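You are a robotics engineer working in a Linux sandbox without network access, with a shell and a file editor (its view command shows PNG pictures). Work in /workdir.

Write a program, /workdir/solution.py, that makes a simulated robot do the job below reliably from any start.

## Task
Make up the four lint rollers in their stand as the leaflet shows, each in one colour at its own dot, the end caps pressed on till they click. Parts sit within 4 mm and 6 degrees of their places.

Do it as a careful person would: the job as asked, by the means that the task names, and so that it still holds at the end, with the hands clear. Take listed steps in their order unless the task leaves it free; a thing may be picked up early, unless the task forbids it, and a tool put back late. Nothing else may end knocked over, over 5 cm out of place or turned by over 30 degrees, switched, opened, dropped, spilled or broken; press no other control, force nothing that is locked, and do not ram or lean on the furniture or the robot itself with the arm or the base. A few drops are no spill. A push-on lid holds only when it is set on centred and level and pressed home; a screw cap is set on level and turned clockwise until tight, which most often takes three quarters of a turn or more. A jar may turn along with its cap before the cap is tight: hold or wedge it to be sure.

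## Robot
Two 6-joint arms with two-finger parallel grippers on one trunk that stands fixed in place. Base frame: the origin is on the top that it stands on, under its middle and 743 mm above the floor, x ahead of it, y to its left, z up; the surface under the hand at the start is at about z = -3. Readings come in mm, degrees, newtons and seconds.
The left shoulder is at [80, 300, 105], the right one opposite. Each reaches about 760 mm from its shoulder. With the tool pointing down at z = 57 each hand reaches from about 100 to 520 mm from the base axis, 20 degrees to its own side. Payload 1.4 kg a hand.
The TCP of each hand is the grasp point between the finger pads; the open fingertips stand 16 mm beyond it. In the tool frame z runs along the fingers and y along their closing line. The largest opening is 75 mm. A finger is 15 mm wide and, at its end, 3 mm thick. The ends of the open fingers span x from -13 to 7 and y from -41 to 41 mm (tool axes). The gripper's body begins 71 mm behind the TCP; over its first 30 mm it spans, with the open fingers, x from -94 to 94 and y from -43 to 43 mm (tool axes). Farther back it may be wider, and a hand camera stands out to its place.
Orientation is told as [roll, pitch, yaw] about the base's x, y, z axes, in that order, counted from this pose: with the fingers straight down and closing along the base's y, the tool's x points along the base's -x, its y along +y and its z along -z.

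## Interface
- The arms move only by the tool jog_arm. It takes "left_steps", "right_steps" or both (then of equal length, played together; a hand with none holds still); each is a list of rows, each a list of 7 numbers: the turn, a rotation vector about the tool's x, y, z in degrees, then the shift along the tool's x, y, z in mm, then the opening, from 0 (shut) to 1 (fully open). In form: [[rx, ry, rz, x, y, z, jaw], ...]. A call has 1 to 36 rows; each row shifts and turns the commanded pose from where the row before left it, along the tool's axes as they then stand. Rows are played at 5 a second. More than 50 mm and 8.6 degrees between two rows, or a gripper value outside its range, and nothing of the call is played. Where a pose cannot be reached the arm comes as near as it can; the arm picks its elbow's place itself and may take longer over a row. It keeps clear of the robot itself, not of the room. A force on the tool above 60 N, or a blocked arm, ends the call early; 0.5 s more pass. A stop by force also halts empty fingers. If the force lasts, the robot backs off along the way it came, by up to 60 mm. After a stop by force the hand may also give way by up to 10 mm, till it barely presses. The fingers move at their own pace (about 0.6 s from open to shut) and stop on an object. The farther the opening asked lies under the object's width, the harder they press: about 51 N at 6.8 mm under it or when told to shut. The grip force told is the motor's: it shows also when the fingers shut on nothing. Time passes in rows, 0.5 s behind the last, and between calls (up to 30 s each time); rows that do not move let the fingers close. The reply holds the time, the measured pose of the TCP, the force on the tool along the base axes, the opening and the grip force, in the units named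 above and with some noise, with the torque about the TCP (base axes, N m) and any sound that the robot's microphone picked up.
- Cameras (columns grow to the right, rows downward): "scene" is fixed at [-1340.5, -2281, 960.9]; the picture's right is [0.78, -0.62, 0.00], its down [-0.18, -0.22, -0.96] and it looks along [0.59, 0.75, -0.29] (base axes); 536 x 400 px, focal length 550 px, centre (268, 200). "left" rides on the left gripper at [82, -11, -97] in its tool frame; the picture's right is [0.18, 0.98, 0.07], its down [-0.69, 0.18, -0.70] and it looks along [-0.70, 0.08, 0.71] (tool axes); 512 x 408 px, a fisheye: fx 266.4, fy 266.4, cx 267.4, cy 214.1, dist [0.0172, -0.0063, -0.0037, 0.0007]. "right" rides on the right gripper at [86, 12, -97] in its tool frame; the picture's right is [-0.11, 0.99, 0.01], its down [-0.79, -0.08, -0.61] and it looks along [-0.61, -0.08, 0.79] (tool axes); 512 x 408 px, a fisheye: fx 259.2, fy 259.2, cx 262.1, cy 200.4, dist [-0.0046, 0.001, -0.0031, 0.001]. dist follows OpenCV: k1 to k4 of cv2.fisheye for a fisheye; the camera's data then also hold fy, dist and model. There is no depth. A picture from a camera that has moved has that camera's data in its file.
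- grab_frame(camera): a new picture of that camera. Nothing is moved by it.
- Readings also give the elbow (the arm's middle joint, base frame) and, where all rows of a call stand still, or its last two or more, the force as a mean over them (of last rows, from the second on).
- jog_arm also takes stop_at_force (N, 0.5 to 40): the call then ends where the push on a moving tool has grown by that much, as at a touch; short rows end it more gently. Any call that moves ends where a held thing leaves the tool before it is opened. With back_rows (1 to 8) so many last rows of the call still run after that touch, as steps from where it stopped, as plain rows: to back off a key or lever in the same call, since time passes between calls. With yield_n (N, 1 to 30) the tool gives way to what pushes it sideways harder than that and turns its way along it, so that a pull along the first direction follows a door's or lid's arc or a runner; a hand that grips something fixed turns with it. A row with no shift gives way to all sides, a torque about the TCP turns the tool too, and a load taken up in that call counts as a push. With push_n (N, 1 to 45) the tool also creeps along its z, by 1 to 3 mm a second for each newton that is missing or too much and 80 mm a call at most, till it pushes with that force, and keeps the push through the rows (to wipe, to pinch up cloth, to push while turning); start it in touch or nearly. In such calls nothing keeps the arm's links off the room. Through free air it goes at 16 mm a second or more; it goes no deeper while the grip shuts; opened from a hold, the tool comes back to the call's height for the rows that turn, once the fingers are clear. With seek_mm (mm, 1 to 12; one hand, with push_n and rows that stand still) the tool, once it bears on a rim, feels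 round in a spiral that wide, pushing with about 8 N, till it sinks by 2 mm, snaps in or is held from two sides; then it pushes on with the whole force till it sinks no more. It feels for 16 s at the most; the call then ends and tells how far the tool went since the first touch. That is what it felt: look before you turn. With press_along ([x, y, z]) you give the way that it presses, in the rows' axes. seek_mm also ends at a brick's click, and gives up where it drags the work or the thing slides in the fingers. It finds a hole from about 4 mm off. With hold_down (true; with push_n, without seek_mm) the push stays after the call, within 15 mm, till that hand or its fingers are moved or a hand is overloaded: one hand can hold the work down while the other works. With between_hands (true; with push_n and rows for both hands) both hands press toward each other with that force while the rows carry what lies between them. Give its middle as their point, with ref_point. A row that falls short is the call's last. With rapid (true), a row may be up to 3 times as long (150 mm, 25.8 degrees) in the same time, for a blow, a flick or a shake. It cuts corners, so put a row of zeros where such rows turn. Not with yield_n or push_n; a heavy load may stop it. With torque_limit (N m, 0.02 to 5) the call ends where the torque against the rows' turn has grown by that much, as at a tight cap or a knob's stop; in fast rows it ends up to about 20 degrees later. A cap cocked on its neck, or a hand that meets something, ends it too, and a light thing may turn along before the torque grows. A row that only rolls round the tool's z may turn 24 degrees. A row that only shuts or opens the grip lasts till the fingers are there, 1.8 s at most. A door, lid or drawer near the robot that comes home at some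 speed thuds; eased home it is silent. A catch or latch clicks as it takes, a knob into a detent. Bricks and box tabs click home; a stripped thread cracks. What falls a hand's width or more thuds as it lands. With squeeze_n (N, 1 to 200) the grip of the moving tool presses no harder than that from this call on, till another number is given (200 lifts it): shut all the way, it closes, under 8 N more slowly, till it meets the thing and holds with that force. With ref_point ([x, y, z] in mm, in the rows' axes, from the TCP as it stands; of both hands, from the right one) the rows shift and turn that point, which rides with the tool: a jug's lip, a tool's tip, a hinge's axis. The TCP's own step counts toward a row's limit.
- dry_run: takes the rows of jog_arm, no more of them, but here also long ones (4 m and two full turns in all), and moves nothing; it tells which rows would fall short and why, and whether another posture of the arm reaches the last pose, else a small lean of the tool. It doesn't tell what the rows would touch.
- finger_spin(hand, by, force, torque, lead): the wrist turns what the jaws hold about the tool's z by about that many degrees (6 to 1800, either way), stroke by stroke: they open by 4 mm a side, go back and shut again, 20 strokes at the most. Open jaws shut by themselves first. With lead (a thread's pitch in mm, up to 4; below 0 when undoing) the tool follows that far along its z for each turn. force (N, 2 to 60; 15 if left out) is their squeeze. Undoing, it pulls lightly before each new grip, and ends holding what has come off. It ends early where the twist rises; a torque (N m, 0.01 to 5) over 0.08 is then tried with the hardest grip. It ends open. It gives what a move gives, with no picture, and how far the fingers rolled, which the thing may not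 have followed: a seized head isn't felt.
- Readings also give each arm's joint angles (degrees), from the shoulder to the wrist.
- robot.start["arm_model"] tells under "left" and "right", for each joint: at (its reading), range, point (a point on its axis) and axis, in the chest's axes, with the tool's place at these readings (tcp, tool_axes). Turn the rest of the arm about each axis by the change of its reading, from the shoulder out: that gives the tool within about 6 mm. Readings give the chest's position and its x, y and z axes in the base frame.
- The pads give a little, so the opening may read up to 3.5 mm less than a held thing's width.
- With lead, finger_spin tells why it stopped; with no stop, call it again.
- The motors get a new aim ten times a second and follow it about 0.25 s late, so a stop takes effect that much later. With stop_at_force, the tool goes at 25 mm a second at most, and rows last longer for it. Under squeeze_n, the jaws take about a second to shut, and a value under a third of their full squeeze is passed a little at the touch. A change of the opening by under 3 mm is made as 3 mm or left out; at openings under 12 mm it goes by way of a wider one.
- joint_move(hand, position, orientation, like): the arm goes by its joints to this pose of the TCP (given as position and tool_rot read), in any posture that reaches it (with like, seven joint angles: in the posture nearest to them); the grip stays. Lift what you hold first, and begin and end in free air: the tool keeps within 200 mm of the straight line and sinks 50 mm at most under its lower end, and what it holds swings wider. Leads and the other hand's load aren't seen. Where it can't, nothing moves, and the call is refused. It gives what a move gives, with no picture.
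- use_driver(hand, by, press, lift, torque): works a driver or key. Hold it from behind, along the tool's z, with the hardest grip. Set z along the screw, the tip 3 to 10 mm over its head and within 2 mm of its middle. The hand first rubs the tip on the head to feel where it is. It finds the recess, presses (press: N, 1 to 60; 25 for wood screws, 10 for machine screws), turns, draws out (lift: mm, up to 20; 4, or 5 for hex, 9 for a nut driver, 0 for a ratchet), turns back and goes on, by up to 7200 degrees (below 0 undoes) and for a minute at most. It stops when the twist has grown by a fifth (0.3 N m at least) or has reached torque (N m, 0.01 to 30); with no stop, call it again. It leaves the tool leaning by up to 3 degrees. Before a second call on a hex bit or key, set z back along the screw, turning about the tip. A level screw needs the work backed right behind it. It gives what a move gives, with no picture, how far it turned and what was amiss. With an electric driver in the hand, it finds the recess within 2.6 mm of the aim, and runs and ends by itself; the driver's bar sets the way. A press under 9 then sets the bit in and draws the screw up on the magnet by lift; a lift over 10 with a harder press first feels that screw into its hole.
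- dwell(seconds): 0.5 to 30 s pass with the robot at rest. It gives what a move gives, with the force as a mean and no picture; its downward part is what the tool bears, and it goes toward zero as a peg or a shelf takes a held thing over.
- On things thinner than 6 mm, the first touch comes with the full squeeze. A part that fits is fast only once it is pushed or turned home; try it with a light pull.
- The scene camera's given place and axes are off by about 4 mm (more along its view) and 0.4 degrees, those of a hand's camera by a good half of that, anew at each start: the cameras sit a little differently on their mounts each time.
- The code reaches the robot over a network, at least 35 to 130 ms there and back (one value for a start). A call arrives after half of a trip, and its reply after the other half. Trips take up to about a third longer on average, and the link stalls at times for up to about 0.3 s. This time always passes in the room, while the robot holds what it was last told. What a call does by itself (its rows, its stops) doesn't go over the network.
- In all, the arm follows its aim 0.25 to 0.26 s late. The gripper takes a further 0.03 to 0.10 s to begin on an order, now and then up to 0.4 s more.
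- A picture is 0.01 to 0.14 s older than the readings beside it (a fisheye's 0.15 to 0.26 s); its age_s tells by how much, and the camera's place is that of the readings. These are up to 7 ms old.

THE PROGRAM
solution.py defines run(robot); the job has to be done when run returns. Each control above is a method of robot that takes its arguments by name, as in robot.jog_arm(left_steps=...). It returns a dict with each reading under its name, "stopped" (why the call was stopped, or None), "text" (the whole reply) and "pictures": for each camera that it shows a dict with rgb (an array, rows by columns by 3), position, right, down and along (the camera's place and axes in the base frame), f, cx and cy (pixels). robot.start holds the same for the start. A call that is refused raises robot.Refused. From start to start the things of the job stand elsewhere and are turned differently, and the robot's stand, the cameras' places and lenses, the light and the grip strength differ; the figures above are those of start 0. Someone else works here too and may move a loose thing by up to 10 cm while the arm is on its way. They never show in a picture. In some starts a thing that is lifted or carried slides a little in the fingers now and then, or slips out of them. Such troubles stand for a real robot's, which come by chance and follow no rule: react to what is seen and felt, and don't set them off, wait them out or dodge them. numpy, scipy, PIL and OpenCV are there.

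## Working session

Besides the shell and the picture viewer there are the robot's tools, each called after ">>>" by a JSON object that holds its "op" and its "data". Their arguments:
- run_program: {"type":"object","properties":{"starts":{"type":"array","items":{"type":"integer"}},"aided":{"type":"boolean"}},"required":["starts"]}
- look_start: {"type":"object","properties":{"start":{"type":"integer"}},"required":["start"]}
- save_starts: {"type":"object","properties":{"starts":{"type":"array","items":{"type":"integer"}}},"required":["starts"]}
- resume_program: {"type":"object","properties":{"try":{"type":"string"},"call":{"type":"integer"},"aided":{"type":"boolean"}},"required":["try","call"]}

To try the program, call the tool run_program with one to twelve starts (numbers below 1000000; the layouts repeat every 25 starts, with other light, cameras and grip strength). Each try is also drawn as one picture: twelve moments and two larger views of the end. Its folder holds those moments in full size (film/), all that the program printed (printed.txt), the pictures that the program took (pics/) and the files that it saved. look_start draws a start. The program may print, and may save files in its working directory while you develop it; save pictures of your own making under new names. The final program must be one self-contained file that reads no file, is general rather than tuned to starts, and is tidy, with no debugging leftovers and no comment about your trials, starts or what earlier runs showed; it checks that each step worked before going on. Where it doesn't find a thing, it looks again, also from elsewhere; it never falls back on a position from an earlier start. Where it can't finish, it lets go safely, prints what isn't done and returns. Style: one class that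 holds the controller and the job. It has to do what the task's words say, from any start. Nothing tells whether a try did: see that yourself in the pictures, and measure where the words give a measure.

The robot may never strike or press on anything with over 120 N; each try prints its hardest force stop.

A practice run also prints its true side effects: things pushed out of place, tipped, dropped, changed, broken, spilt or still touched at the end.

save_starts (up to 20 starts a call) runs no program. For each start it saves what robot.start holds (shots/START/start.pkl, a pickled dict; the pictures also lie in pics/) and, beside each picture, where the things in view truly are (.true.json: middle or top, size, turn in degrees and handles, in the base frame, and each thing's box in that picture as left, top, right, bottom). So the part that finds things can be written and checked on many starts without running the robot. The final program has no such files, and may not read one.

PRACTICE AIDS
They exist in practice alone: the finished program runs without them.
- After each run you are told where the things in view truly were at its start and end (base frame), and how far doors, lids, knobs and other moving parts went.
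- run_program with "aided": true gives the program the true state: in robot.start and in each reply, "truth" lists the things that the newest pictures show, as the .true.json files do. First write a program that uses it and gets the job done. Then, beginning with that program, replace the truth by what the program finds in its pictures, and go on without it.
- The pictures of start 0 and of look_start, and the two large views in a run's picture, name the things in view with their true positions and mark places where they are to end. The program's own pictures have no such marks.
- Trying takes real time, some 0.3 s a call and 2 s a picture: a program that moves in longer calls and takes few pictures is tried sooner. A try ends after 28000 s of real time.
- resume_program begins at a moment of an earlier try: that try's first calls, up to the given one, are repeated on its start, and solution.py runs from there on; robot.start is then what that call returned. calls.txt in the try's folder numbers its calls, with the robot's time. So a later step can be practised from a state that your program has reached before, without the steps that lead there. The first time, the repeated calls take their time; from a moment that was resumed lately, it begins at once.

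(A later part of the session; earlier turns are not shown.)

```bash
cd /workdir && cat src/f_job.py
```

```text
    # ------------------------------------------------------------------------------------------ handling a part

    def watch(self, thing):
        """Look with both cameras. True if one sees the thing, False if it is missing, None if neither can tell."""
        seen = [self.look(arm).seen.get(thing.slot) for arm in sorted(self.arms.values(), key=lambda arm: not arm.held)]
        return True if True in seen else False if False in seen else None

    def stand_by(self, arm, seat, placing, postures):
        """Take the other arm out of the way of this one's postures, to where it sees the seat from the side."""
        other = self.arms[OTHER[arm.hand]]
        mouth, heading = self.seat_pose(seat)[0] + Z * seat.entry, np.cross(placing.R[:, 1], Z)
        if not self.viewpoint(other, mouth, 210, 25, heading, np.vstack([postures, placing.postures, arm.q]), 25):
            self.withdraw(other)

    def pick_up(self, arm, thing, picking):
        """Take a part from where it rests, looking at it on the way in, and lift it."""
        def grasp(back):
            p, R = self.pose(thing)
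            return p + R @ (picking.p - back * picking.R[:, 2]), R @ picking.R

        planned, hover = grasp(0)[0], grasp(BACK_OFF[thing.kind])
        self.attempt = arm, picking.postures[0]
        arm.jaw = min(picking.width + GRASP_ROOM, FULL_OPENING)
        self.travel(arm, joint_angles(arm, *hover))
        for back, tolerance in ((14, 2.5), (0, 1.1)):
            seen = self.study(self.still_picture(arm)).seen[thing.slot]
            if seen is False or (back and not seen) or length(grasp(0)[0] - planned) > 10:
                thing.missed += not seen
                self.glide(arm, *hover)
                raise RuntimeError(f"the {thing.colour} {thing.kind} is not where it was")
            if not self.settle(arm, *grasp(back), tolerance):
                self.glide(arm, *hover)
                raise RuntimeError(f"the hand does not get to the {thing.colour} {thing.kind}")
        self.set_jaws(arm, 0, SQUEEZE[thing.kind])
        if abs(arm.opening + 1 - picking.width) > 5:
            self.set_jaws(arm, picking.width + GRASP_ROOM)
            self.loosen(thing, 3)
            self.glide(arm, *hover)
            raise RuntimeError(f"the fingers did not close on the {thing.colour} {thing.kind}")
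        if picking.upended:
            thing.p, thing.R = thing.p + thing.R[:, 2] * HEIGHT[thing.kind] * self.scale, thing.R @ turn(0, 180)
        arm.held, arm.width, arm.origin = thing, picking.width, self.present_seat(thing)
        self.put(thing, "held", arm, *self.pose(thing), np.full(6, 0.2))
        self.loosen(thing, 1.2)
        thing.p[1] -= (thing.p - thing.R[:, 2] * (thing.p @ thing.R[:, 2]))[1]
        p, R = self.pose(arm)
        self.glide(arm, p + Z * LIFT, R)
        self.check_hold(arm)

    def check_hold(self, arm):
        """Measure how a part sits in the fingers, where it may have tipped, or slid down or along its axis."""
        def support(p, slack):
            thing.p = p
            fit = self.fit_outline(view, thing, slack)
            return fit.support if fit else 0

        thing, view = arm.held, self.still_picture(arm)
        places = [thing.p] + [thing.p - way * slide for way in (thing.R[:, 2], self.pose(arm)[1][2])
                              for slide in np.arange(5, 0.15 * HEIGHT[thing.kind] + 10, 5)]
        supports = np.array([support(p, 1.5) for p in places])
        slid = supports.max() > max(supports[0] + 0.06, 0.45)
        tipped = supports[0] > support(places[0], 0) + 0.1
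        thing.p = places[supports.argmax() if slid else 0]
        for times in (2 if slid or tipped else 0.5, 3, 5):
            self.loosen(thing, times)
            if self.study(view).seen[thing.slot]:
                break
            view = self.still_picture(arm)

    def carrying_pose(self, arm, seat, placing, height, offset=0):
        """The tool pose that holds the part as it is to rest in a seat, this far above the seat."""
        p, R = self.seat_pose(seat)
        axes = align(placing.R @ arm.held.R[:, 2], R[:, 2]) @ placing.R
        return p + self.way_up(seat) * height + offset - axes @ arm.held.p, axes

    def offset_from(self, seat, thing):
        """How far a part's foot is above a seat, and its way aside from there."""
        offset, up = self.pose(thing)[0] - self.seat_pose(seat)[0], self.way_up(seat)
        return offset @ up, offset - up * (offset @ up)

    def engage(self, arm, seat, placing):
        """Line the held part up over the mouth of its seat and start it; where it catches, lift it and try again."""
        thing, bias = arm.held, np.zeros(3)
        play, depth = LINE_UP[thing.kind], min(seat.entry, 11)
        for attempt in range(14):
            self.glide(arm, *self.carrying_pose(arm, seat, placing, seat.entry + 9))
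            if attempt:
                self.check_hold(arm)
            self.play(arm, [arm.command])
            if self.watch(thing) is False and attempt < 2:
                continue
            probe = turn(2, 137.5 * attempt) @ X * 0.5 * play * np.sqrt(max(attempt - 1, 0))
            for hop in range(7):
                self.glide(arm, *self.carrying_pose(arm, seat, placing, seat.entry + 11, 4 * placing.R[:, 1]))
                self.glide(arm, *self.carrying_pose(arm, seat, placing, seat.entry + 3, probe + bias))
                miss = self.offset_from(seat, thing)[1] - probe
                if length(miss) < play * (1 + hop / 6):
                    break
                bias = np.clip(bias - 0.5 * miss, -3, 3)
            p, R = self.pose(arm)
            way = self.offset_from(seat, thing)[0] - seat.entry + depth
            self.glide(arm, p - way * self.seat_pose(seat)[1][:, 2], R, step=4, free=False)
            self.shake(seat)
            if self.offset_from(seat, thing)[0] < seat.entry - 0.4 * depth:
                self.watch(thing)
                height, aside = self.offset_from(seat, thing)
                if height < seat.entry - 0.4 * depth and length(aside) < 3.5:
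                    return
        self.glide(arm, *self.carrying_pose(arm, seat, placing, seat.entry + ARRIVAL[thing.kind]))
        raise RuntimeError(f"the {thing.colour} {thing.kind} does not go on")

    def shake(self, seat):
        """What carries a seat may have shifted when it was touched."""
        self.loosen(self.stand, 0.15)
        for thing in self.located() if seat.rest == "threaded" else []:
            if thing is seat.parent or thing.parent is seat.parent:
                self.loosen(thing, 0.5)

    def lower(self, arm, seat, placing):
        """Lower the held part toward its seat, as far as planned or as the arm reaches."""
        heights = np.arange(placing.slide - 1, self.offset_from(seat, arm.held)[0] - 2, 2)
        heights = [height for height in heights
                   if joint_room(arm, joint_angles(arm, *self.carrying_pose(arm, seat, placing, height))) > -4.5]
        for height in heights[::15][::-1]:
            self.glide(arm, *self.carrying_pose(arm, seat, placing, height), step=8, free=False)

    def back_off(self, arm, distance, upward):
        """Draw the open fingers away from a part: upward, or as nearly backward as the arm can."""
        p, R = self.pose(arm)
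        goals = p + distance * unit(np.linspace(Z if upward else -R[:, 2], Z, 6))
        room = joint_room(arm, joint_angles(arm, goals, R[None]))
        self.glide(arm, goals[np.minimum(room, -3).argmax()], R)

    def set_down(self, arm, seat):
        """Bring the held part to a seat, lower it, let go and see that it sits there."""
        thing = arm.held
        placing = self.placing_as_held(arm, seat)
        if placing.merit == -np.inf:
            raise RuntimeError(f"the {thing.colour} {thing.kind} can't be brought to its seat as it is held")
        self.attempt = arm, placing.postures[0]
        arrival = self.carrying_pose(arm, seat, placing, seat.entry + ARRIVAL[thing.kind])
        self.travel(arm, joint_angles(arm, *arrival))
        self.check_hold(arm)
        if seat.entry:
            if self.arms[OTHER[arm.hand]].watched is None:
                self.stand_by(arm, seat, placing, arm.q)
            self.engage(arm, seat, placing)
        self.lower(arm, seat, placing)
        self.set_jaws(arm, arm.width + RELEASE_ROOM)
        arm.held = None
        self.put(thing, seat.rest, seat.parent, *self.seat_pose(seat), LANDING[seat.rest])
        thing.seat = seat.name
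        self.shake(seat)
        self.back_off(arm, BACK_OFF[thing.kind], placing.upward)
        self.play(arm, [arm.command])
        if not self.watch(thing) or abs(self.offset_from(seat, thing)[0]) > 3.5:
            raise RuntimeError(f"the {thing.colour} {thing.kind} does not sit in its seat")

    def push_down(self, arm):
        """Push straight down with the fingertips, harder and harder till there is a click; True if there was one."""
        def fingertips():
            p, R = self.read_pose(arm.hand)
            return p + R @ FINGERTIPS

        spot, chain, rest = fingertips(), arm_chain(AS_READ[arm.hand], arm.q), arm.command
        steering, commands, self.clicked = np.zeros(3), [rest], False
        try:
            for force in PUSHES:
                commands.append(rest + deflection(chain, spot, steering - Z * force))
                self.play(arm, np.linspace(*commands[-2:], 3)[1:])
                drift = (fingertips() - spot) * [1, 1, 0]
                if self.clicked or length(drift) > 14:
                    break
                steering -= 0.25 * drift
        except RuntimeError:
            commands = [rest]
        self.play(arm, commands[::-1])
        return self.clicked

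    def press_on(self, cap):
        """Press a cap home with the shut fingertips on its middle."""
        def over_cap(height):
            p, R = self.pose(cap)
            return p + R[:, 2] * HEIGHT["cap"] * self.scale + Z * height - pressing.R @ FINGERTIPS, pressing.R

        seat = self.seat(*cap.seat)
        arm, pressing = self.best_pressing(cap)
        self.attempt = arm, pressing.postures[0]
        self.stand_by(arm, seat, pressing, arm.q)
        arm.jaw = 0
        self.travel(arm, joint_angles(arm, *over_cap(28)))
        self.study(self.still_picture(arm))
        self.glide(arm, *over_cap(10))
        self.play(arm, [arm.command])
        if not self.watch(cap):
            raise RuntimeError(f"the {cap.colour} cap is not on its roller")
        if not self.settle(arm, *over_cap(4), 1.0, FINGERTIPS):
            raise RuntimeError(f"the fingertips do not get to the {cap.colour} cap")
        self.glide(arm, *over_cap(-3), free=False)
        cap.home = self.push_down(arm)
        self.glide(arm, *over_cap(28), free=False)
        self.shake(seat)
        self.covariance[cap.slot + 2, cap.slot + 2] += 9
        self.play(arm, [arm.command])
        self.watch(cap)
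        if not cap.home:
            raise RuntimeError(f"the {cap.colour} cap did not click")

    # ------------------------------------------------------------------------------------------ the whole job

    def lacking(self, kind):
        """The colours of the rollers that don't have their part of this kind yet."""
        return [colour for colour in COLOURS
                if not self.occupant(kind, colour) or self.occupant(kind, colour).colour not in (colour, "grey")]

    def loose_caps(self):
        return [thing for thing in self.things if thing.kind == "cap" and thing.seat and not thing.home]

    def carry_out(self, move):
        self.stand_by(move.arm, move.seat, move.placing, move.picking.postures)
        self.pick_up(move.arm, move.thing, move.picking)
        self.set_down(move.arm, move.seat)

    def put_back(self, arm):
        """Free a hand after a setback: set down what it still holds, or note that this has slipped out."""
        thing = arm.held
        if arm.opening < arm.width - 6:
            arm.held = None
            self.put(thing, "lying", None, self.pose(thing)[0] * [1, 1, 0], np.eye(3), np.ones(6))
            thing.missed = 2
            return
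        for seat in [arm.origin] + self.spare_seats(thing):
            if self.placing_as_held(arm, seat).merit > -np.inf:
                self.set_down(arm, seat)
                return
        raise RuntimeError(f"there is no place to set down the {thing.colour} {thing.kind}")

    def inspect(self):
        """Look at each roller once more; True if nothing is missing from any."""
        for colour in COLOURS:
            self.look_at(self.seat_pose(self.seat("core", colour))[0] + Z * 60)
        return all(thing.missed < 2 for thing in self.things)

    def work(self):
        """Fit the parts in the leaflet's order, and take up again after each setback."""
        self.survey()
        setbacks = 0
        for _ in range(70):
            self.attempt = None
            try:
                for arm in self.arms.values():
                    if arm.held:
                        self.put_back(arm)
                self.search()
                kind = next((kind for kind in ORDER if self.lacking(kind)), None)
                if self.loose_caps():
                    self.press_on(self.loose_caps()[0])
                elif kind:
                    self.carry_out(self.next_move(kind, self.lacking(kind)))
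                elif self.inspect():
                    return
            except (RuntimeError, self.robot.Refused) as setback:
                print("Setback:", setback)
                if self.attempt:
                    self.attempt[0].failures.append(self.attempt[1])
                setbacks += 1
                if setbacks > SETBACKS:
                    raise

    def run(self):
        """Do the job; in any case end with the hands empty and clear, and tell what isn't done."""
        try:
            self.work()
        except (RuntimeError, self.robot.Refused) as error:
            print("Stopped:", error)
        for arm in 2 * list(self.arms.values()):
            try:
                if arm.held:
                    self.put_back(arm)
                self.withdraw(arm)
            except (RuntimeError, self.robot.Refused) as error:
                print("While clearing away:", error)
        undone = [f"no {kind} at {', '.join(self.lacking(kind))}" for kind in ORDER if self.lacking(kind)]
        undone += [f"the {cap.colour} cap has not clicked" for cap in self.loose_caps()]
        print("Not done: " + "; ".join(undone) if undone else "All four rollers are made up.")
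```

```bash
cd /workdir && cat src/e_plan.py
```

```text
    # ------------------------------------------------------------------------------------------ planning

    def part(self, kind, colour):
        return next(thing for thing in self.things if (thing.kind, thing.colour) == (kind, colour))

    def seat(self, kind, colour):
        """Where this kind of part belongs on the roller of a colour, and how far above that it starts to engage."""
        if kind == "handle":
            place = socket_place(self.stand.order.index(colour)) + Z * SEAT_HEIGHT[kind]
            parent, rest = self.stand, "socketed"
        else:
            place, parent, rest = Z * SEAT_HEIGHT[kind], self.part("handle", colour), "threaded"
        return Record(name=(kind, colour), parent=parent, rest=rest, place=place, entry=ENTRY[kind] * self.scale)

    def seat_pose(self, seat):
        if seat.parent is None:
            return seat.place + Z * self.bench, seat.axes
        p, R = self.pose(seat.parent)
        return p + R @ seat.place * self.scale, R

    def way_up(self, seat):
        """The direction from which a part comes to a seat."""
        return self.seat_pose(seat)[1][:, 2] if seat.entry else Z

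    @staticmethod
    def bench_seat(rest, place, axes):
        return Record(name=None, parent=None, rest=rest, place=place, axes=axes, entry=0)

    def present_seat(self, thing):
        return self.seat(*thing.seat) if thing.seat else self.bench_seat(thing.rest, thing.p - Z * self.bench, thing.R)

    def occupant(self, kind, colour):
        return next((thing for thing in self.located() if thing.seat == (kind, colour)), None)

    def bare_spots(self, offsets, radius):
        """Spots of the bench, the best first, that have this much room round each of some offsets from them."""
        points = BENCH_GRID[::10, ::10].reshape(-1, 1, 3) + offsets
        bare = sample(cv2.blur(self.bare, (35, 35)), (points - BENCH_GRID[0, 0])[..., 1::-1] / CELL).min(1) > 0.6
        points = points[bare & (np.abs(points[:, 0] - offsets[0] - X * 300) < [220, 300, 1]).all(1)]
        spots = points[:, 0] - offsets[0]
        room = np.min([distance(points + Z * (self.bench + 5), *shape)
                       for distance, shape, _ in self.surroundings(self.arms["left"]).shapes], (0, 2))
        chosen = []
        for i in np.argsort(length(spots - X * 300) / 8 - np.minimum(room, 100)):
            if room[i] > radius and all(length(spots[i] - spot) > 55 for spot in chosen):
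                chosen.append(spots[i])
        return chosen

    def free_sockets(self):
        return [self.seat("handle", colour) for colour in COLOURS if not self.occupant("handle", colour)]

    def spare_seats(self, thing):
        """Where a part can wait for another grip: standing on the bench, or a handle in a free socket or lying."""
        room = RADIUS[thing.kind] + 18
        if thing.kind != "handle":
            return [self.bench_seat("standing", spot, np.eye(3)) for spot in self.bare_spots([0 * Z], room)[:12]]
        seats = self.free_sockets()
        for R in [] if thing.seat and seats else turn(2, np.arange(0, 360, 30)) @ turn(1, HANDLE_SLANT):
            line = np.outer(np.linspace(0, HEIGHT["handle"], 8) - GRIP_BULGE, R[:, 2]) * self.scale
            seats += [self.bench_seat("lying", spot + line[0] + Z * (RADIUS["handle"] * self.scale + 1), R)
                      for spot in self.bare_spots(line * [1, 1, 0], room)[:1]]
        return seats

    def grips(self, kind):
        """Ways to hold a kind of part: tool poses in its frame, with its width there and how awkward each is."""
        ways = []
        if kind in ("ring", "cap"):
            for lean in (-25, -18, -10, 0, *range(10, 50, 5)):
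                ahead, _, up = tool_axes(0, lean)
                point = Z * (HEIGHT[kind] / 5 - np.min(FINGER[0] @ up)) - X * (ahead @ [1.5 + lean / 9, 0, 16])
                ways.append((point, lean, RADIUS[kind], abs(lean - 35) / 60))
        elif kind == "handle":
            for height, radius, cost in ((GRIP_BULGE, RADIUS[kind], 0), (112, ROD_RADIUS, 0.7),
                                         (185, ROD_RADIUS, 1.2)):
                ways += [(Z * height * self.scale - 6 * tool_axes(0, lean)[:, 2], lean, radius, cost)
                         for lean in (-105, -90, -75, -60, *range(20, 105, 5), 115, 130)]
        else:
            ways = [(Z * height * self.scale, lean, RADIUS[kind], abs(height - 55) / 70 + abs(lean - 45) / 80)
                    for height in (45, 60, 75, 90) for lean in (-20, 0, 20, 32, 42, 50, 58, 65, 72)]
        points, leans, radii, costs = map(np.array, zip(*ways))
        return Record(p=points, R=tool_axes(0 * leans, leans), width=2 * radii * self.scale, cost=costs)

    def rate(self, arm, p, R, opening, near):
        """Merit and postures of candidate motions, each a row of points with one rotation; -inf if impossible."""
        q = joint_angles(arm, p, R[..., None, :, :])
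        room = joint_room(arm, q).min(-1)
        merit, able = np.full(room.shape, -np.inf), (room > -2) & (np.abs(R[..., 2, 1]) < 0.14)
        if able.any():
            balls, around = gripper_balls(min(opening, FULL_OPENING), arm.mount[0]), self.surroundings(arm, near, [])
            gap = self.clearance(arm, q[able].reshape(-1, 6), balls, around, True).reshape(able.sum(), -1).min(1)
            twist = np.abs(q[able][:, 0, 4:]) @ [1 / 200, 1 / 400] + 30 * R[able][:, 2, 1] ** 2
            ease = 1.5 * np.sqrt(np.clip(gap / 16, 0, 1)) + 0.8 * np.sqrt(np.clip(room[able] / 10, 0, 1)) - twist
            cramped = np.maximum(3 - gap, 0) + np.maximum(1 - room[able], 0)
            failed = sum(np.exp(-(length(q[able][:, 0] - posture) / 18) ** 2) for posture in arm.failures)
            merit[able] = np.where(gap > -2, ease - cramped - failed, -np.inf)
        return merit, q

    @staticmethod
    def approaches(arm, p, axis, step):
        """Frames round a part's axis; the first has a level y, for an upright part across the arm's line of reach."""
        return frames_about(axis, p - FOOT[arm.hand] - Z * p[2] if abs(axis[2]) > 0.99 else -Z, step)

    def pickings(self, arm, thing, grips):
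        """For each grip, the best way for an arm to take a part where it now rests; some may be taken by either end."""
        p, R = self.pose(thing)
        ends = [1] if thing.kind in ("handle", "cap") else [end for end in (1, -1) if end * R[2, 2] > -0.7]
        frames = np.vstack([self.approaches(arm, p, end * R[:, 2], 10) for end in ends])
        upended = np.repeat(ends, 36) < 0
        feet = p + np.outer(upended, R[:, 2]) * HEIGHT[thing.kind] * self.scale
        points, tools = feet + np.einsum("fij,gj->gfi", frames, grips.p), frames @ grips.R[:, None]
        back = tools[..., 2] * BACK_OFF[thing.kind]
        motions = np.stack([points, points - back / 2, points - back, points + Z * LIFT / 2, points + Z * LIFT], 2)
        merit, q = self.rate(arm, motions, tools, grips.width.max() + GRASP_ROOM, [thing.slot])
        return [Record(merit=merit[g, f] - grips.cost[g], postures=q[g, f], width=grips.width[g], upended=upended[f],
                       p=(points[g, f] - p) @ R, R=R.T @ tools[g, f]) for g, f in enumerate(merit.argmax(1))]

    def placings(self, arm, thing, grips, seat, step=6):
        """For each grip, the best way for an arm to bring a part to a seat and to leave it, backward or upward.

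        Where the hand can't go all the way down, the part slides the last bit by itself.
        """
        p, R = self.seat_pose(seat)
        frames = self.approaches(arm, p, R[:, 2], step)
        points, tools = p + np.einsum("fij,gj->gfi", frames, grips.p), frames @ grips.R[:, None]
        near = [other.slot for other in self.things if other is thing or (
            seat.rest == "threaded" and (other is seat.parent or other.parent is seat.parent))]
        slides, best = SLIDES[thing.kind] if seat.entry else [0], [Record(merit=-np.inf)] * len(points)
        for upward, slide in product((False, True), slides):
            cost = (slide - slides[0]) / 25 + 0.8 * upward
            if max(placing.merit for placing in best) + cost > 3.3:
                continue
            lowest, away = points + Z * slide, (Z if upward else -tools[..., 2]) * BACK_OFF[thing.kind]
            way_down = np.linspace(lowest, points + Z * (seat.entry + ARRIVAL[thing.kind]), 4, axis=2)
            motions = np.concatenate([way_down, np.stack([lowest + away / 2, lowest + away], 2)], 2)
            merit, q = self.rate(arm, motions, tools, grips.width.max() + RELEASE_ROOM, near)
            for g, f in enumerate(merit.argmax(1)):
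                if merit[g, f] - cost > best[g].merit:
                    best[g] = Record(merit=merit[g, f] - cost, postures=q[g, f], R=tools[g, f], slide=slide,
                                     upward=upward)
        return best

    def placing_as_held(self, arm, seat):
        axis = arm.held.R[:, 2]
        R = frames_about(axis, np.cross(Y, axis), 360)[0]
        grip = Record(p=-arm.held.p[None] @ R, R=R.T[None], width=np.array([arm.width]))
        return self.placings(arm, arm.held, grip, seat, step=2)[0]

    def best_pressing(self, cap):
        """The arm and the way to press on a cap that load the wrist least and leave its joints room to push."""
        top = self.pose(cap)[0] + Z * HEIGHT["cap"] * self.scale
        R = tool_axes(*np.mgrid[0:360:5, 10:50:2].reshape(2, -1))
        motions = (top - R @ FINGERTIPS)[:, None] + np.outer([0, 28], Z)
        near = [thing.slot for thing in self.things if thing is cap.parent or thing.parent is cap.parent]
        ways = []
        for arm in self.arms.values():
            merit, q = self.rate(arm, motions, R, 0, near)
            for i in np.flatnonzero(merit > -np.inf):
                lead = deflection(arm_chain(arm, q[i, 0]), top, -Z * 30)
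                lack = max(q[i, 0, 3] + lead[3] - JOINT_STOPS[1, 3], 0)
                ways.append((merit[i] - length(lead) / 8 - lack / 3, arm, Record(R=R[i], postures=q[i])))
        if not ways:
            raise RuntimeError(f"neither arm can press on the {cap.colour} cap")
        return max(ways, key=lambda way: way[0])[1:]

    def best_move(self, things, seat):
        """The best way to bring one of some like parts to a seat with one grip; None if there is none."""
        grips, moves = self.grips(things[0].kind), []
        for arm in self.arms.values():
            pickings = [self.pickings(arm, thing, grips) for thing in things]
            able = np.flatnonzero(np.max([[picking.merit for picking in row] for row in pickings], 0) > -np.inf)
            if len(able):
                placings = self.placings(arm, things[0], Record(p=grips.p[able], R=grips.R[able], width=grips.width),
                                         seat)
                moves += [Record(merit=row[g].merit + placing.merit, arm=arm, thing=thing, seat=seat, picking=row[g],
                                 placing=placing) for thing, row in zip(things, pickings)
                          for g, placing in zip(able, placings)]
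        return max((move for move in moves if move.merit > -np.inf), key=lambda move: move.merit, default=None)

    def best_relay(self, thing, goal):
        """The best move to a spare seat from which a part can go on toward its goal; None if there is none."""
        relays, before = [], dict(vars(thing))
        for seat in self.spare_seats(thing):
            lying = seat.rest == "lying"
            move = not (lying and any(relay.seat.entry and relay.merit > -1 for relay in relays)) and self.best_move(
                [thing], seat)
            if move:
                thing.parent, thing.rest, (thing.p, thing.R) = None, seat.rest, self.seat_pose(seat)
                onward = [self.best_move([thing], stage) for stage in [goal] + lying * self.free_sockets()]
                vars(thing).update(before)
                if any(onward):
                    move.merit = min(move.merit, max(step.merit for step in onward if step)) - 1 - 2.5 * lying
                    relays.append(move)
        return max(relays, key=lambda move: move.merit, default=None)

    def next_move(self, kind, colours):
        """What to move next so that the rollers of these colours get their part of this kind."""
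        direct, awkward = [], []
        free = [colour for colour in colours if not self.occupant(kind, colour)]
        for colour in free or colours:
            things = [thing for thing in self.located() if thing.kind == kind
                      and (thing.colour == colour or (thing.colour == "grey" and not thing.seat))]
            move = self.best_move(things, self.seat(kind, colour)) if free else None
            direct += [move] if move else []
            awkward += [] if move and move.merit > EASY else [(thing, colour, move) for thing in things]
        easy = [move for move in direct if move.merit > EASY]
        if kind != "handle" and easy:
            return min(easy, key=lambda move: move.merit)
        for thing, colour, move in awkward:
            relay = self.best_relay(thing, self.seat(kind, colour))
            if relay and (not move or relay.merit > move.merit):
                return relay
            if move and thing.seat:
                return move
        fair = [move for move in direct if move.merit > 0]
        if fair:
            return max(fair, key=lambda move: (bool(move.thing.seat),
                                               length(self.seat_pose(move.seat)[0] - SHOULDER[move.arm.hand])))
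        for thing, colour, move in awkward:
            move = (not move or move.picking.merit < 0) and self.clearing_move(thing) or move
            if move:
                return move
        raise RuntimeError(f"neither arm can bring the {thing.colour} {kind} to its place")

    def clearing_move(self, thing):
        """A move that takes away a part that stands in the way of this one; None if there is none."""
        p = self.pose(thing)[0]
        others = [other for other in self.located() if other.rest == "standing" and other.kind in ORDER
                  and other is not thing and length(other.p - p) < 170]
        for other in sorted(others, key=lambda other: length(other.p - p) - HEIGHT[other.kind]):
            for seat in self.spare_seats(other):
                move = length(seat.place - p) > 170 and self.best_move([other], seat)
                if move and move.merit > 0:
                    return move
        return None
```

```bash
cd /workdir && cat src/c_belief.py
```

```text
# ---------------------------------------------------------------------------------------------------- the job

# The filter holds both arms' errors, the bench's height, the kit's scale and then six values for each thing.
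BENCH, SCALE = 2 * len(ARM_ERRORS), 2 * len(ARM_ERRORS) + 1

# How much a thing may shift and turn when it is brushed, by how it rests.
GIVE = {"standing": [2, 2, 0.02, 0.02, 0.02, 0.7], "lying": [2, 2, 0.7, 0.7, 0.7, 1.5],
        "held": [1.5, 0.3, 1.5, 0.5, 3, 0.5], "socketed": [0.5, 0.5, 0.05, 0.8, 0.8, 0],
        "threaded": [0.5, 0.5, 0.1, 0.5, 0.5, 0]}
LANDING = {"standing": [1.5, 1.5, 9, 0.02, 0.02, 0], "lying": [3, 3, 2, 1.5, 1.5, 2],
           "socketed": [0.8, 0.8, 2, 1.2, 1.2, 0], "threaded": [0.6, 0.6, 2, 0.5, 0.5, 0]}

# For each kind of part, in the leaflet's order: the height of its seat, how far above that it starts to engage, how
# much higher it arrives, how well it has to be lined up, how far it may slide down by itself, how far the fingers
# back off from it and how hard they hold it.
ORDER = ("handle", "ring", "core", "refill", "cap")
SEAT_HEIGHT = dict(zip(ORDER, (11.8, 91, 101.5, 101.3, 205.2)))
ENTRY = dict(zip(ORDER, (29.4, 120, 109.5, 99.9, 5.8)))
ARRIVAL = dict(zip(ORDER, (22, 22, 18, 28, 18)))
LINE_UP = dict(zip(ORDER, (1.2, 1.1, 1.1, 0.7, 0.9)))
SLIDES = dict(zip(ORDER, ([0, 10, 16], [10, 20, 30, 40, 50, 65, 80], [0, 20, 40, 60], [0, 20, 40, 60], [0])))
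BACK_OFF = dict(zip(ORDER, (50, 50, 65, 65, 35)))
SQUEEZE = dict(zip(ORDER, (35, 30, 25, 18, 30)))
WEIGHT = dict(zip(ORDER, (0.3, 0.12, 0.3, 0.3, 0.12)))
PUSHES = np.arange(4, 53, 4.0)
GRASP_ROOM, RELEASE_ROOM, LIFT, EASY, SETBACKS, WORK_WIDTH = 22, 16, 46, 2.2, 16, 1240

# The first pictures: the arm's swing to its own side, the tool's reach and height, its tilt and its turn.
SURVEY = ((0, 310, 160, 0, 15), (33, 290, 160, 0, -20), (35, 185, 160, 0, 5), (-3, 175, 160, 0, 15),
          (-42, 175, 160, 0, 0), (-72, 200, 160, 0, -10), (-70, 300, 160, 0, -15), (-58, 370, 165, 5, 25),
          (-38, 280, 160, 0, -15), (-30, 270, 225, 22, 10), (-24, 380, 170, 8, 20))
SEARCH = [(x, y, 0) for y in (120, 280, -30, -190, 400, -380, -540) for x in (120, 280, 440, 590)
          if x < 500 or y > 0]

# Directions in the tool frame in which a hand camera sees past its own fingers.
GLANCES = unit(np.array([[-0.45, 0, 1], [-0.45, -0.45, 1], [-0.45, 0.45, 1], [-0.9, 0, 1]]))


class RollerJob:
    """Controls both arms, keeps track of the parts and makes up the rollers."""

    def __init__(self, robot):
        self.robot = robot
        self.reading = robot.start
        self.random = np.random.default_rng(0)
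        self.arms = {}
        for index, hand in enumerate(SIDE):
            p, R = self.read_pose(hand)
            picture = robot.start["pictures"][hand]
            axes = Rotation.from_matrix(np.column_stack([picture[key] for key in ("right", "down", "along")]))
            self.arms[hand] = Record(
                kind="arm", hand=hand, slot=index * len(ARM_ERRORS), errors=ARM_ERRORS.copy(), held=None,
                mount=(R.T @ (picture["position"] - p), R.T @ axes.as_matrix()), q=joint_angles(AS_READ[hand], p, R),
                opening=FULL_OPENING, jaw=FULL_OPENING, aim=None, command=None, slack=np.zeros(6), watched=None,
                palettes=[], failures=[], lag=LAG.copy(), lag_covariance=LAG_SPREAD[:, None] ** 2 * np.eye(4))
        self.bench, self.scale, self.clicked, self.attempt = -3.0, 1.0, False, None
        self.covariance = np.diag(np.r_[ARM_SPREAD, ARM_SPREAD, 6, 0.06] ** 2)
        self.things, self.boxes, self.trays, self.stand, self.bare = [], [], [], None, None

    # ------------------------------------------------------------------------------------------ what is believed

    def read_pose(self, hand):
        R = Rotation.from_euler("xyz", self.reading[hand + "_tool_rot"], degrees=True).as_matrix()
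        return np.array(self.reading[hand + "_position"]), R @ TOOL_DOWN

    def take_reading(self, reading):
        """Adopt a reply's readings. What was known of an arm's errors in its last posture fades as it moves."""
        self.reading = reading
        for arm in self.arms.values():
            q = joint_angles(AS_READ[arm.hand], *self.read_pose(arm.hand))
            moved = np.where(np.abs(q - arm.q).max() > 0.15, q - arm.q, 0)
            kept, span = np.exp(-length(moved) / 10), slice(arm.slot + PLAY.start, arm.slot + PLAY.stop)
            arm.errors[PLAY] *= kept
            self.covariance[span] *= kept
            self.covariance[:, span] *= kept
            self.covariance[span, span] += np.diag(ARM_SPREAD[PLAY] ** 2) * (1 - kept ** 2)
            arm.slack = np.clip(arm.slack + moved / 0.13, -1, 1)
            arm.q, arm.opening = q, reading[arm.hand + "_opening"]

    @staticmethod
    def error_weights(arm, q):
        """How much each of an arm's joint errors counts in a posture."""
        torques = gravity_torques(arm_chain(arm, q))
        backlash = np.clip(torques * [0, 0, 0, 16, 16, 16] - arm.slack, -1, 1)
        return np.array([np.ones(6), torques, backlash, np.ones(6)])

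    def joint_errors(self, arm, q):
        return np.sum(self.error_weights(arm, q) * arm.errors[:MOUNT.start].reshape(4, 6), 0)

    def pose(self, body):
        """The believed pose of an arm's tool or of a thing; None stands for the base."""
        if body is None:
            return np.zeros(3), np.eye(3)
        if body.kind == "arm":
            chain = arm_chain(body, self.posture(body))
            return chain.p, chain.R
        p, R = self.pose(body.parent)
        return p + R @ body.p, R @ body.R

    @staticmethod
    def camera_mount(arm):
        error = arm.errors[MOUNT]
        return arm.mount[0] + error[:3], rotation(error[3:]) @ arm.mount[1]

    def place_view(self, view):
        """Give a picture the believed pose of its camera."""
        (p, R), mount = self.pose(view.arm), self.camera_mount(view.arm)
        view.p, view.R = p + R @ mount[0], R @ mount[1]

    def sensitivity(self, body, point):
        """How a point on an arm's tool or on a thing shifts and turns with each value of the filter."""
        if body is None:
            return np.zeros((6, len(self.covariance)))
        if body.kind == "arm":
            M = self.sensitivity(None, point)
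            jacobian = arm_jacobian(arm_chain(body, self.posture(body)), point)
            M[:, body.slot:body.slot + MOUNT.start] = np.tile(jacobian, 4) * self.error_weights(body, body.q).ravel()
            M[:, body.slot + BASE.start:body.slot + BASE.stop] = twist_map(SHOULDER[body.hand], np.eye(3), point)
            return M
        M = self.sensitivity(body.parent, point)
        M[:, body.slot:body.slot + 6] = twist_map(self.pose(body)[0], self.pose(body.parent)[1], point)
        return M

    def seen_sensitivity(self, view, thing):
        """The same for a thing as a camera sees it, with the kit's scale as a seventh row."""
        point, mount = self.pose(thing)[0], view.arm.slot + MOUNT.start
        M = self.sensitivity(thing, point) - self.sensitivity(view.arm, point)
        M[:, mount:mount + 6] -= twist_map(view.p, self.pose(view.arm)[1], point)
        return np.vstack([M, np.eye(len(self.covariance))[SCALE]])

    def forget(self, slot, spread):
        span = slice(slot, slot + len(spread))
        self.covariance[span] = self.covariance[:, span] = 0
        self.covariance[span, span] = np.diag(np.square(spread))

    @staticmethod
    def give(thing):
        """The ways, as columns, in which a thing may shift and turn by itself; a held one turns about the TCP."""
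        return twist_map(thing.p * (thing.rest != "held"), np.eye(3), thing.p) * GIVE[thing.rest]

    def loosen(self, thing, times=1.0):
        span = slice(thing.slot, thing.slot + 6)
        self.covariance[span, span] += self.give(thing) @ self.give(thing).T * times ** 2

    def surprise(self, H, miss, noise):
        return miss @ np.linalg.solve(H @ self.covariance @ H.T + noise, miss)

    def correct(self, H, miss, noise):
        """One step of the Kalman filter."""
        gain = np.linalg.solve(H @ self.covariance @ H.T + noise, H @ self.covariance).T
        step = gain @ miss
        self.covariance -= gain @ H @ self.covariance
        self.covariance = (self.covariance + self.covariance.T) / 2
        self.bench += step[BENCH]
        self.scale += step[SCALE]
        for arm in self.arms.values():
            arm.errors += step[arm.slot:arm.slot + len(ARM_ERRORS)]
        for thing in self.things:
            thing.p = thing.p + step[thing.slot:thing.slot + 3]
            thing.R = rotation(step[thing.slot + 3:thing.slot + 6]) @ thing.R

    def put(self, thing, rest, parent, p, R, spread):
        """Believe that a thing rests this way on a parent, at about this pose in the base frame."""
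        origin, axes = self.pose(parent)
        thing.rest, thing.parent, thing.p, thing.R, thing.missed = rest, parent, axes.T @ (p - origin), axes.T @ R, 0
        thing.seat, thing.home = None, False
        self.forget(thing.slot, spread)
        if rest == "standing":
            H = np.zeros((1, len(self.covariance)))
            H[0, thing.slot + 2], H[0, BENCH] = 1, -1
            self.correct(H, np.array([self.bench - thing.p[2]]), np.array([[0.01]]))

    def add_thing(self, kind, colour):
        thing = Record(kind=kind, colour=colour, slot=len(self.covariance), rest=None, parent=None, p=np.zeros(3),
                       R=np.eye(3), seat=None, home=False, missed=0)
        self.covariance = np.pad(self.covariance, (0, 6))
        self.things.append(thing)
        return thing

    def located(self):
        """The things whose place is known; the rollers' parts are lost along with their stand."""
        return [thing for thing in self.things if thing.rest and (self.stand.rest or not thing.seat)]

    # ------------------------------------------------------------------------------------------ seeing

    def visible(self, view, thing, points):
        """Which points of a thing neither the robot nor another thing hides in a picture."""
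        clear = sample(view.lit, pixels_of(view, points), cv2.INTER_NEAREST) > 0
        for arm in self.arms.values():
            p, R = self.pose(arm)
            for corners in gripper_pieces(arm.opening):
                clear &= ~hidden_by_piece(corners, (view.p - p) @ R, (points - p) @ R, 0 if thing is arm.held else 2)
            balls = HAND_BALLS[:0] if arm is view.arm else gripper_balls(0, arm.mount[0])[:-2 * len(FINGER_BALLS)]
            centres, radii = arm_balls(arm, self.posture(arm)[None], balls)
            clear &= ~hidden_by_balls(centres[0], radii, view.p, points)
        for centre, R, half in self.boxes:
            eye, local = (view.p - centre) @ R + X * half, (points - centre) @ R + X * half
            crossing = eye + (local - eye) * eye[0] / (eye[0] - local[:, :1])
            clear &= (local[:, 0] * eye[0] > 0) | (np.abs(crossing) > half).any(1)
        for other in self.located():
            if other is not thing:
                p, R = self.pose(other)
                eye, local = (view.p - p) @ R / self.scale, (points - p) @ R / self.scale
                for profile, place, _ in solids_of(other):
                    half = profile.max(0) * [1, 0.5]
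                    near = clear & hidden_by_balls((place + Z * half[1])[None], length(half) + 9, eye, local)
                    if near.any():
                        clear[near] = ~hidden_by_solid(profile, eye - place, local[near] - place)
        return clear

    def expected_edges(self, view, thing, change=np.zeros(7)):
        """The visible outline of a thing whose pose and scale are changed a little, and how it moves with them."""
        p, R = self.pose(thing)
        p, R, scale = p + change[:3], rotation(change[3:6]) @ R, self.scale + change[6]
        eye, rows = (view.p - p) @ R / scale, []
        for profile, place, tint in solids_of(thing):
            spacing = max(1.6, length(eye - place - Z * profile[:, 1].mean()) * 3 / view.lens["f"])
            points, tangents, outward, creases = outline(profile, eye - place, spacing, tint == "grey")
            across = unit(np.cross(tangents, points + place - eye))
            across *= np.sign(np.sum(across * outward, 1))[:, None]
            open_view = ~hidden_by_solid(profile, eye - place, points + 0.15 * across)
            rows.append(np.column_stack([(points + place) @ R.T * scale + p, tangents @ R.T, across @ R.T, creases,
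                                         np.full(len(points), TINTS.index(tint))])[open_view])
        rows = np.vstack(rows)
        whole = len(rows)
        rows = rows[self.visible(view, thing, rows[:, :3])]
        points = rows[:, :3]
        pixels = pixels_of(view, points)
        rates = np.stack([(pixels_of(view, points + 0.01 * axis) - pixels) / 0.01 for axis in (X, Y, Z)], -1)
        normals = unit(np.einsum("nij,nj->ni", rates, rows[:, 3:6]))[:, ::-1] * [1, -1]
        normals *= np.sign(np.einsum("ni,nij,nj->n", normals, rates, rows[:, 6:9]))[:, None]
        pull = np.einsum("ni,nij->nj", normals, rates)
        jacobian = np.column_stack([pull, np.cross(points - p, pull) * DEGREE, np.sum(pull * (points - p), 1) / scale])
        return Record(points=points, pixels=pixels, normals=normals, jacobian=jacobian, creases=rows[:, 9] > 0,
                      tints=rows[:, 10].astype(int), share=len(rows) / max(whole, 1))

    def fit_outline(self, view, thing, slack):
        """Lay a thing's outline onto a picture. Gives how much of it is found and what that measures; else None."""
        H = self.seen_sensitivity(view, thing)
        give = H[:, thing.slot:thing.slot + 6] @ self.give(thing) * slack
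        values, vectors = np.linalg.eigh(H @ self.covariance @ H.T + give @ give.T)
        root = 1.5 * vectors * np.sqrt(np.maximum(values, 0))
        change = np.zeros(7)
        for attempt in range(4):
            edge = self.expected_edges(view, thing, root @ change)
            if len(edge.pixels) < 14:
                return None
            jacobian = edge.jacobian @ root
            reach = 3 if attempt else int(np.clip(2 * np.percentile(length(jacobian), 90), 3, 30))
            offsets, merit = edge_candidates(view, edge, reach)
            offsets += (jacobian @ change)[:, None]
            starts = change + np.vstack([np.zeros(7), self.random.normal(0, 0.7, (2 * reach - 6, 7))])
            before = change
            change, offsets, weights = match_edges(jacobian, offsets, merit, starts,
                                                   np.geomspace(max(reach / 3.5, 1.3), 0.6, 7))
            if np.abs(jacobian @ (change - before)).max() < 1.5:
                break
        found = weights > 0.17
        precision = weights * found / 0.3 ** 2 * min(1, 50 / max(found.sum(), 1))
        girth, heights = length(edge.jacobian[:, :3]), edge.points @ self.pose(thing)[1][:, 2]
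        flaws = [0.2 * ~edge.creases, 0.15 * edge.normals, 0.03 * girth, 0.002 * girth * (heights - heights.mean())]
        A = np.column_stack([edge.jacobian, offsets, *flaws])
        normal = A.T * precision @ A + np.diag([0] * 8 + [1] * 5)
        normal -= normal[:, 8:] @ np.linalg.solve(normal[8:, 8:], normal[8:])
        values, vectors = np.linalg.eigh(normal[:7, :7])
        values, vectors = values[values > 1e-4], vectors[:, values > 1e-4]
        rows = (vectors * np.sqrt(values)).T
        floor = rows * [0.1, 0.1, 0.1, 0.05, 0.05, 0.05, 0.002]
        support = min(found.mean(), 2 * np.mean(found & own_paint(view, edge, offsets - jacobian @ before)))
        return Record(support=support, count=found.sum(), share=edge.share, edge=edge, found=found,
                      measurement=(rows @ H, vectors.T @ normal[:7, 7] / np.sqrt(values),
                                   np.eye(len(rows)) + floor @ floor.T))

    def track(self, view, thing, slack):
        """Refine the belief by a thing's outline. True if it is seen, False if it is missing, None if out of view.

        The slack tells how far the thing may have shifted; with much of it, a clear outline is believed anywhere.
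        """
        self.place_view(view)
        p, R = self.pose(thing)
        ends = np.array([p + R @ (place + Z * height) * self.scale for profile, place, _ in solids_of(thing)
                         for height in np.linspace(0, profile[:, 1].max(), 4)])
        in_view = sample(view.lit, pixels_of(view, ends)).any() and length(ends - view.p).min() < 520
        fit = in_view and self.fit_outline(view, thing, slack)
        if not fit or (fit.share < 0.25 and (len(fit.found) < 24 or fit.support < 0.62 or slack > 1)):
            return None
        H, miss, noise = fit.measurement
        if fit.support < 0.45 or fit.count < 12 or self.surprise(H, miss, noise) > 30:
            afar = thing.rest == "held" and thing is not view.arm.held
            if afar or slack < 1 or fit.support < 0.62 or fit.share < 0.45 or fit.count < 23:
                painted = thing.colour in COLOURS and own_paint(view, self.expected_edges(view, thing)).mean() > 0.5
                return None if fit.share < 0.6 or len(fit.found) < 30 or painted else False
            self.loosen(thing, slack)
        self.correct(H, miss, noise * max(1, self.surprise(H, miss, noise) / 12) ** 2)
        return True

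    def picture(self, arm):
        view = develop(self.robot.grab_frame(camera=arm.hand)["pictures"][arm.hand], self.camera_mount(arm),
                       arm.opening, arm.palettes)
        view.arm, view.reading, view.slack = arm, self.reading, arm.slack
        self.place_view(view)
        return view

    def study(self, view):
        """Track all things in a picture, those that are best known first, and note what was seen of each."""
        things = sorted(self.located(), key=lambda thing: np.trace(self.covariance[thing.slot:, thing.slot:][:3, :3]))
        view.seen = {thing.slot: self.track(view, thing, 0.3) for thing in things}
        for thing in things:
            seen = view.seen[thing.slot] = view.seen[thing.slot] or self.track(view, thing, 3)
            thing.missed = 0 if seen else thing.missed + (seen is False)
        self.place_view(view)
        return view

    def look(self, arm):
        return self.study(self.picture(arm))

    def revisit(self, views):
        """Yield earlier pictures, each with the arms believed to stand as they then did."""
        now, slacks = self.reading, [arm.slack for arm in self.arms.values()]
        for view in views:
            self.take_reading(view.reading)
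            view.arm.slack = view.slack
            self.place_view(view)
            yield view
        self.take_reading(now)
        for arm, slack in zip(self.arms.values(), slacks):
            arm.slack = slack

    # ------------------------------------------------------------------------------------------ finding the parts

    def rough_calibration(self, views):
        """Find the arms' joint offsets and the bench's height from the coloured discs that several pictures show."""
        blobs = [blob for view in views for blob in round_blobs(view)]
        arms = list(self.arms.values())
        for tolerance in (40, 15):
            groups = [best for best, *_ in gather_blobs(blobs, self.bench, tolerance).values() if len(best.blobs) > 1]
            if len(groups) < 3:
                return
            heights = np.array([group.place[2] - self.bench for group in groups])
            sights = {arm.hand: [] for arm in arms}
            for view in self.revisit(views):
                q = view.arm.q + self.joint_errors(view.arm, view.arm.q) - view.arm.errors[OFFSET]
                sights[view.arm.hand] += [[i, *q, *view.arm.mount[1] @ pixel_rays(view.lens, blob.centre)]
                                          for i, group in enumerate(groups) for blob in group.blobs
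                                          if blob.view is view]

            def misses(x):
                places = np.column_stack([x[19:].reshape(-1, 2), heights + x[18]])
                out = [[(x[18] + 3) / 6]]
                for arm, errors in zip(arms, x[:18].reshape(2, 9)):
                    rows = np.array(sights[arm.hand]).reshape(-1, 10)
                    chain = arm_chain(arm, rows[:, 1:7] + errors[:6])
                    lines = np.einsum("ni,nij->nj", places[rows[:, 0].astype(int)] - chain.p, chain.R)
                    out += [(unit(lines - arm.mount[0] - errors[6:]) - rows[:, 7:]).ravel() / 0.006,
                            errors / np.r_[ARM_SPREAD[OFFSET], ARM_SPREAD[MOUNT][:3]]]
                return np.concatenate(out)

            start = np.r_[np.zeros(18), self.bench, np.ravel([group.place[:2] for group in groups])]
            x = least_squares(misses, start, loss="soft_l1", f_scale=1.5, x_scale="jac", max_nfev=60).x
            self.bench = x[18]
            for arm, errors in zip(arms, x[:18].reshape(2, 9)):
                arm.errors[OFFSET], arm.errors[MOUNT][:3] = errors[:6], errors[6:]
                if len(sights[arm.hand]) > 10:
                    self.forget(arm.slot, np.minimum(ARM_SPREAD[OFFSET], 0.5))
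            list(self.revisit(views))
        self.forget(BENCH, [2.0])

    def find_stand(self, views, groups):
        """Place the stand by its row of four dots; the sockets are on the side where its plate is wider."""
        dots = row_of_dots(groups)
        if dots is None:
            return
        middle = dots.mean(0)
        along = unit(np.linalg.svd(dots - middle)[2][0] * [1, 1, 0])
        shares, _ = tint_shares(views, middle[2])
        plate = [sample(shares["bench"], (dots + side * 40 * np.cross(Z, along) - BENCH_GRID[0, 0])[:, 1::-1] / CELL)
                 for side in (1, -1)]
        along *= 1 if plate[0].sum() > plate[1].sum() else -1
        if self.stand.order is None:
            self.scale = np.ptp(dots @ along) / (3 * SOCKET_PITCH)
            self.forget(SCALE, [0.01])
        self.stand.order = [COLOURS[i] for i in np.argsort(dots @ along)]
        R = np.column_stack([along, np.cross(Z, along), Z])
        foot = middle * [1, 1, 0] + Z * self.bench - R[:, 1] * DOT_ROW * self.scale
        self.put(self.stand, "standing", None, foot, R, [3, 3, 9, 0.02, 0.02, 1])

    def confirm(self, thing, rest, p, R, views):
        """Try a place for a missing thing, and keep it only if its outline shows there in the pictures."""
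        spread = [3, 3, 9, 0.02, 0.02, 0] if rest == "standing" else [4, 4, 2, 1.5, 1.5, 2]
        self.put(thing, rest, None, p, R, spread)
        nearest = sorted(views, key=lambda view: length(view.p - p))[:8]
        fits = [self.fit_outline(view, thing, 0) for view in self.revisit(nearest)]
        supports = [fit.support for fit in fits if fit and fit.share > 0.5]
        if not supports or np.median(supports) < (0.66 if thing.colour == "grey" else 0.55):
            thing.rest = None
        return bool(thing.rest)

    def vacant(self, place):
        """Whether a place lies in the robot's part of the bench and is taken by nothing that is known."""
        point = place[None] * [1, 1, 0] + Z * (self.bench + 5)
        return abs(place[1]) < WORK_WIDTH / 2 and all(distance(point, *shape)[0] > 8 for arm in self.arms.values()
                                                      for distance, shape, _ in self.surroundings(arm).shapes)

    def missing(self, *kinds):
        return [thing for thing in self.things if not thing.rest and (thing.kind in kinds or not kinds)]

    def find_handles(self, views):
        """Look for handles at the height at which they lie on their tray, and then on the bench."""
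        for height in self.bench + np.array([25, 12]) * self.scale:
            shares = self.missing("handle") and tint_shares(views, height)[0]
            for thing in self.missing("handle"):
                line = lying_handle(shares[thing.colour], self.scale)
                if line:
                    self.confirm(thing, "lying", line[0] + Z * height, align(Z, line[1]), views)

    def find_tubes(self, views):
        """Look for cores and refills that stand, and then for those that have fallen over."""
        for kind, foot in upright_tubes(views, self.bench, self.scale) if self.missing("core", "refill") else []:
            if self.missing(kind) and self.vacant(foot):
                self.confirm(self.missing(kind)[0], "standing", foot, np.eye(3), views)
        for thing in self.missing("core", "refill"):
            for foot, axis in lying_tubes(views, thing.kind, self.bench, self.scale):
                if self.vacant(foot + 50 * axis) and self.confirm(thing, "lying", foot, align(Z, axis), views):
                    break

    def find_discs(self, views, groups):
        """Give rings and caps the places of their blobs. As they can look alike, the best attested go first."""
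        claims = [(thing, group) for thing in self.missing("ring", "cap")
                  for group in groups.get((thing.kind, thing.colour), [])]
        for thing, group in sorted(claims, key=lambda claim: -len(claim[1].blobs)):
            foot = group.place * [1, 1, 0] + Z * self.bench
            if not thing.rest and all(length(self.pose(other)[0] - foot) > 22 for other in self.located()):
                self.confirm(thing, "standing", foot, np.eye(3), views)

    def find_missing(self, views):
        """Search pictures for all things whose place isn't known."""
        sought = self.missing()
        groups = gather_blobs([blob for view in self.revisit(views) for blob in round_blobs(view)], self.bench, 12)
        if not self.stand.rest:
            self.find_stand(views, groups)
        self.find_handles(views)
        self.find_tubes(views)
        self.find_discs(views, groups)
        for view in self.revisit(views):
            for thing in sought:
                if thing.rest:
                    self.track(view, thing, 0)

    def list_parts(self):
        self.stand = self.add_thing("stand", "black")
        self.stand.order = None
        for kind in ("ring", "cap", "handle", "core", "refill"):
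            for colour in COLOURS:
                self.add_thing(kind, "grey" if kind in ("core", "refill") else colour)
```

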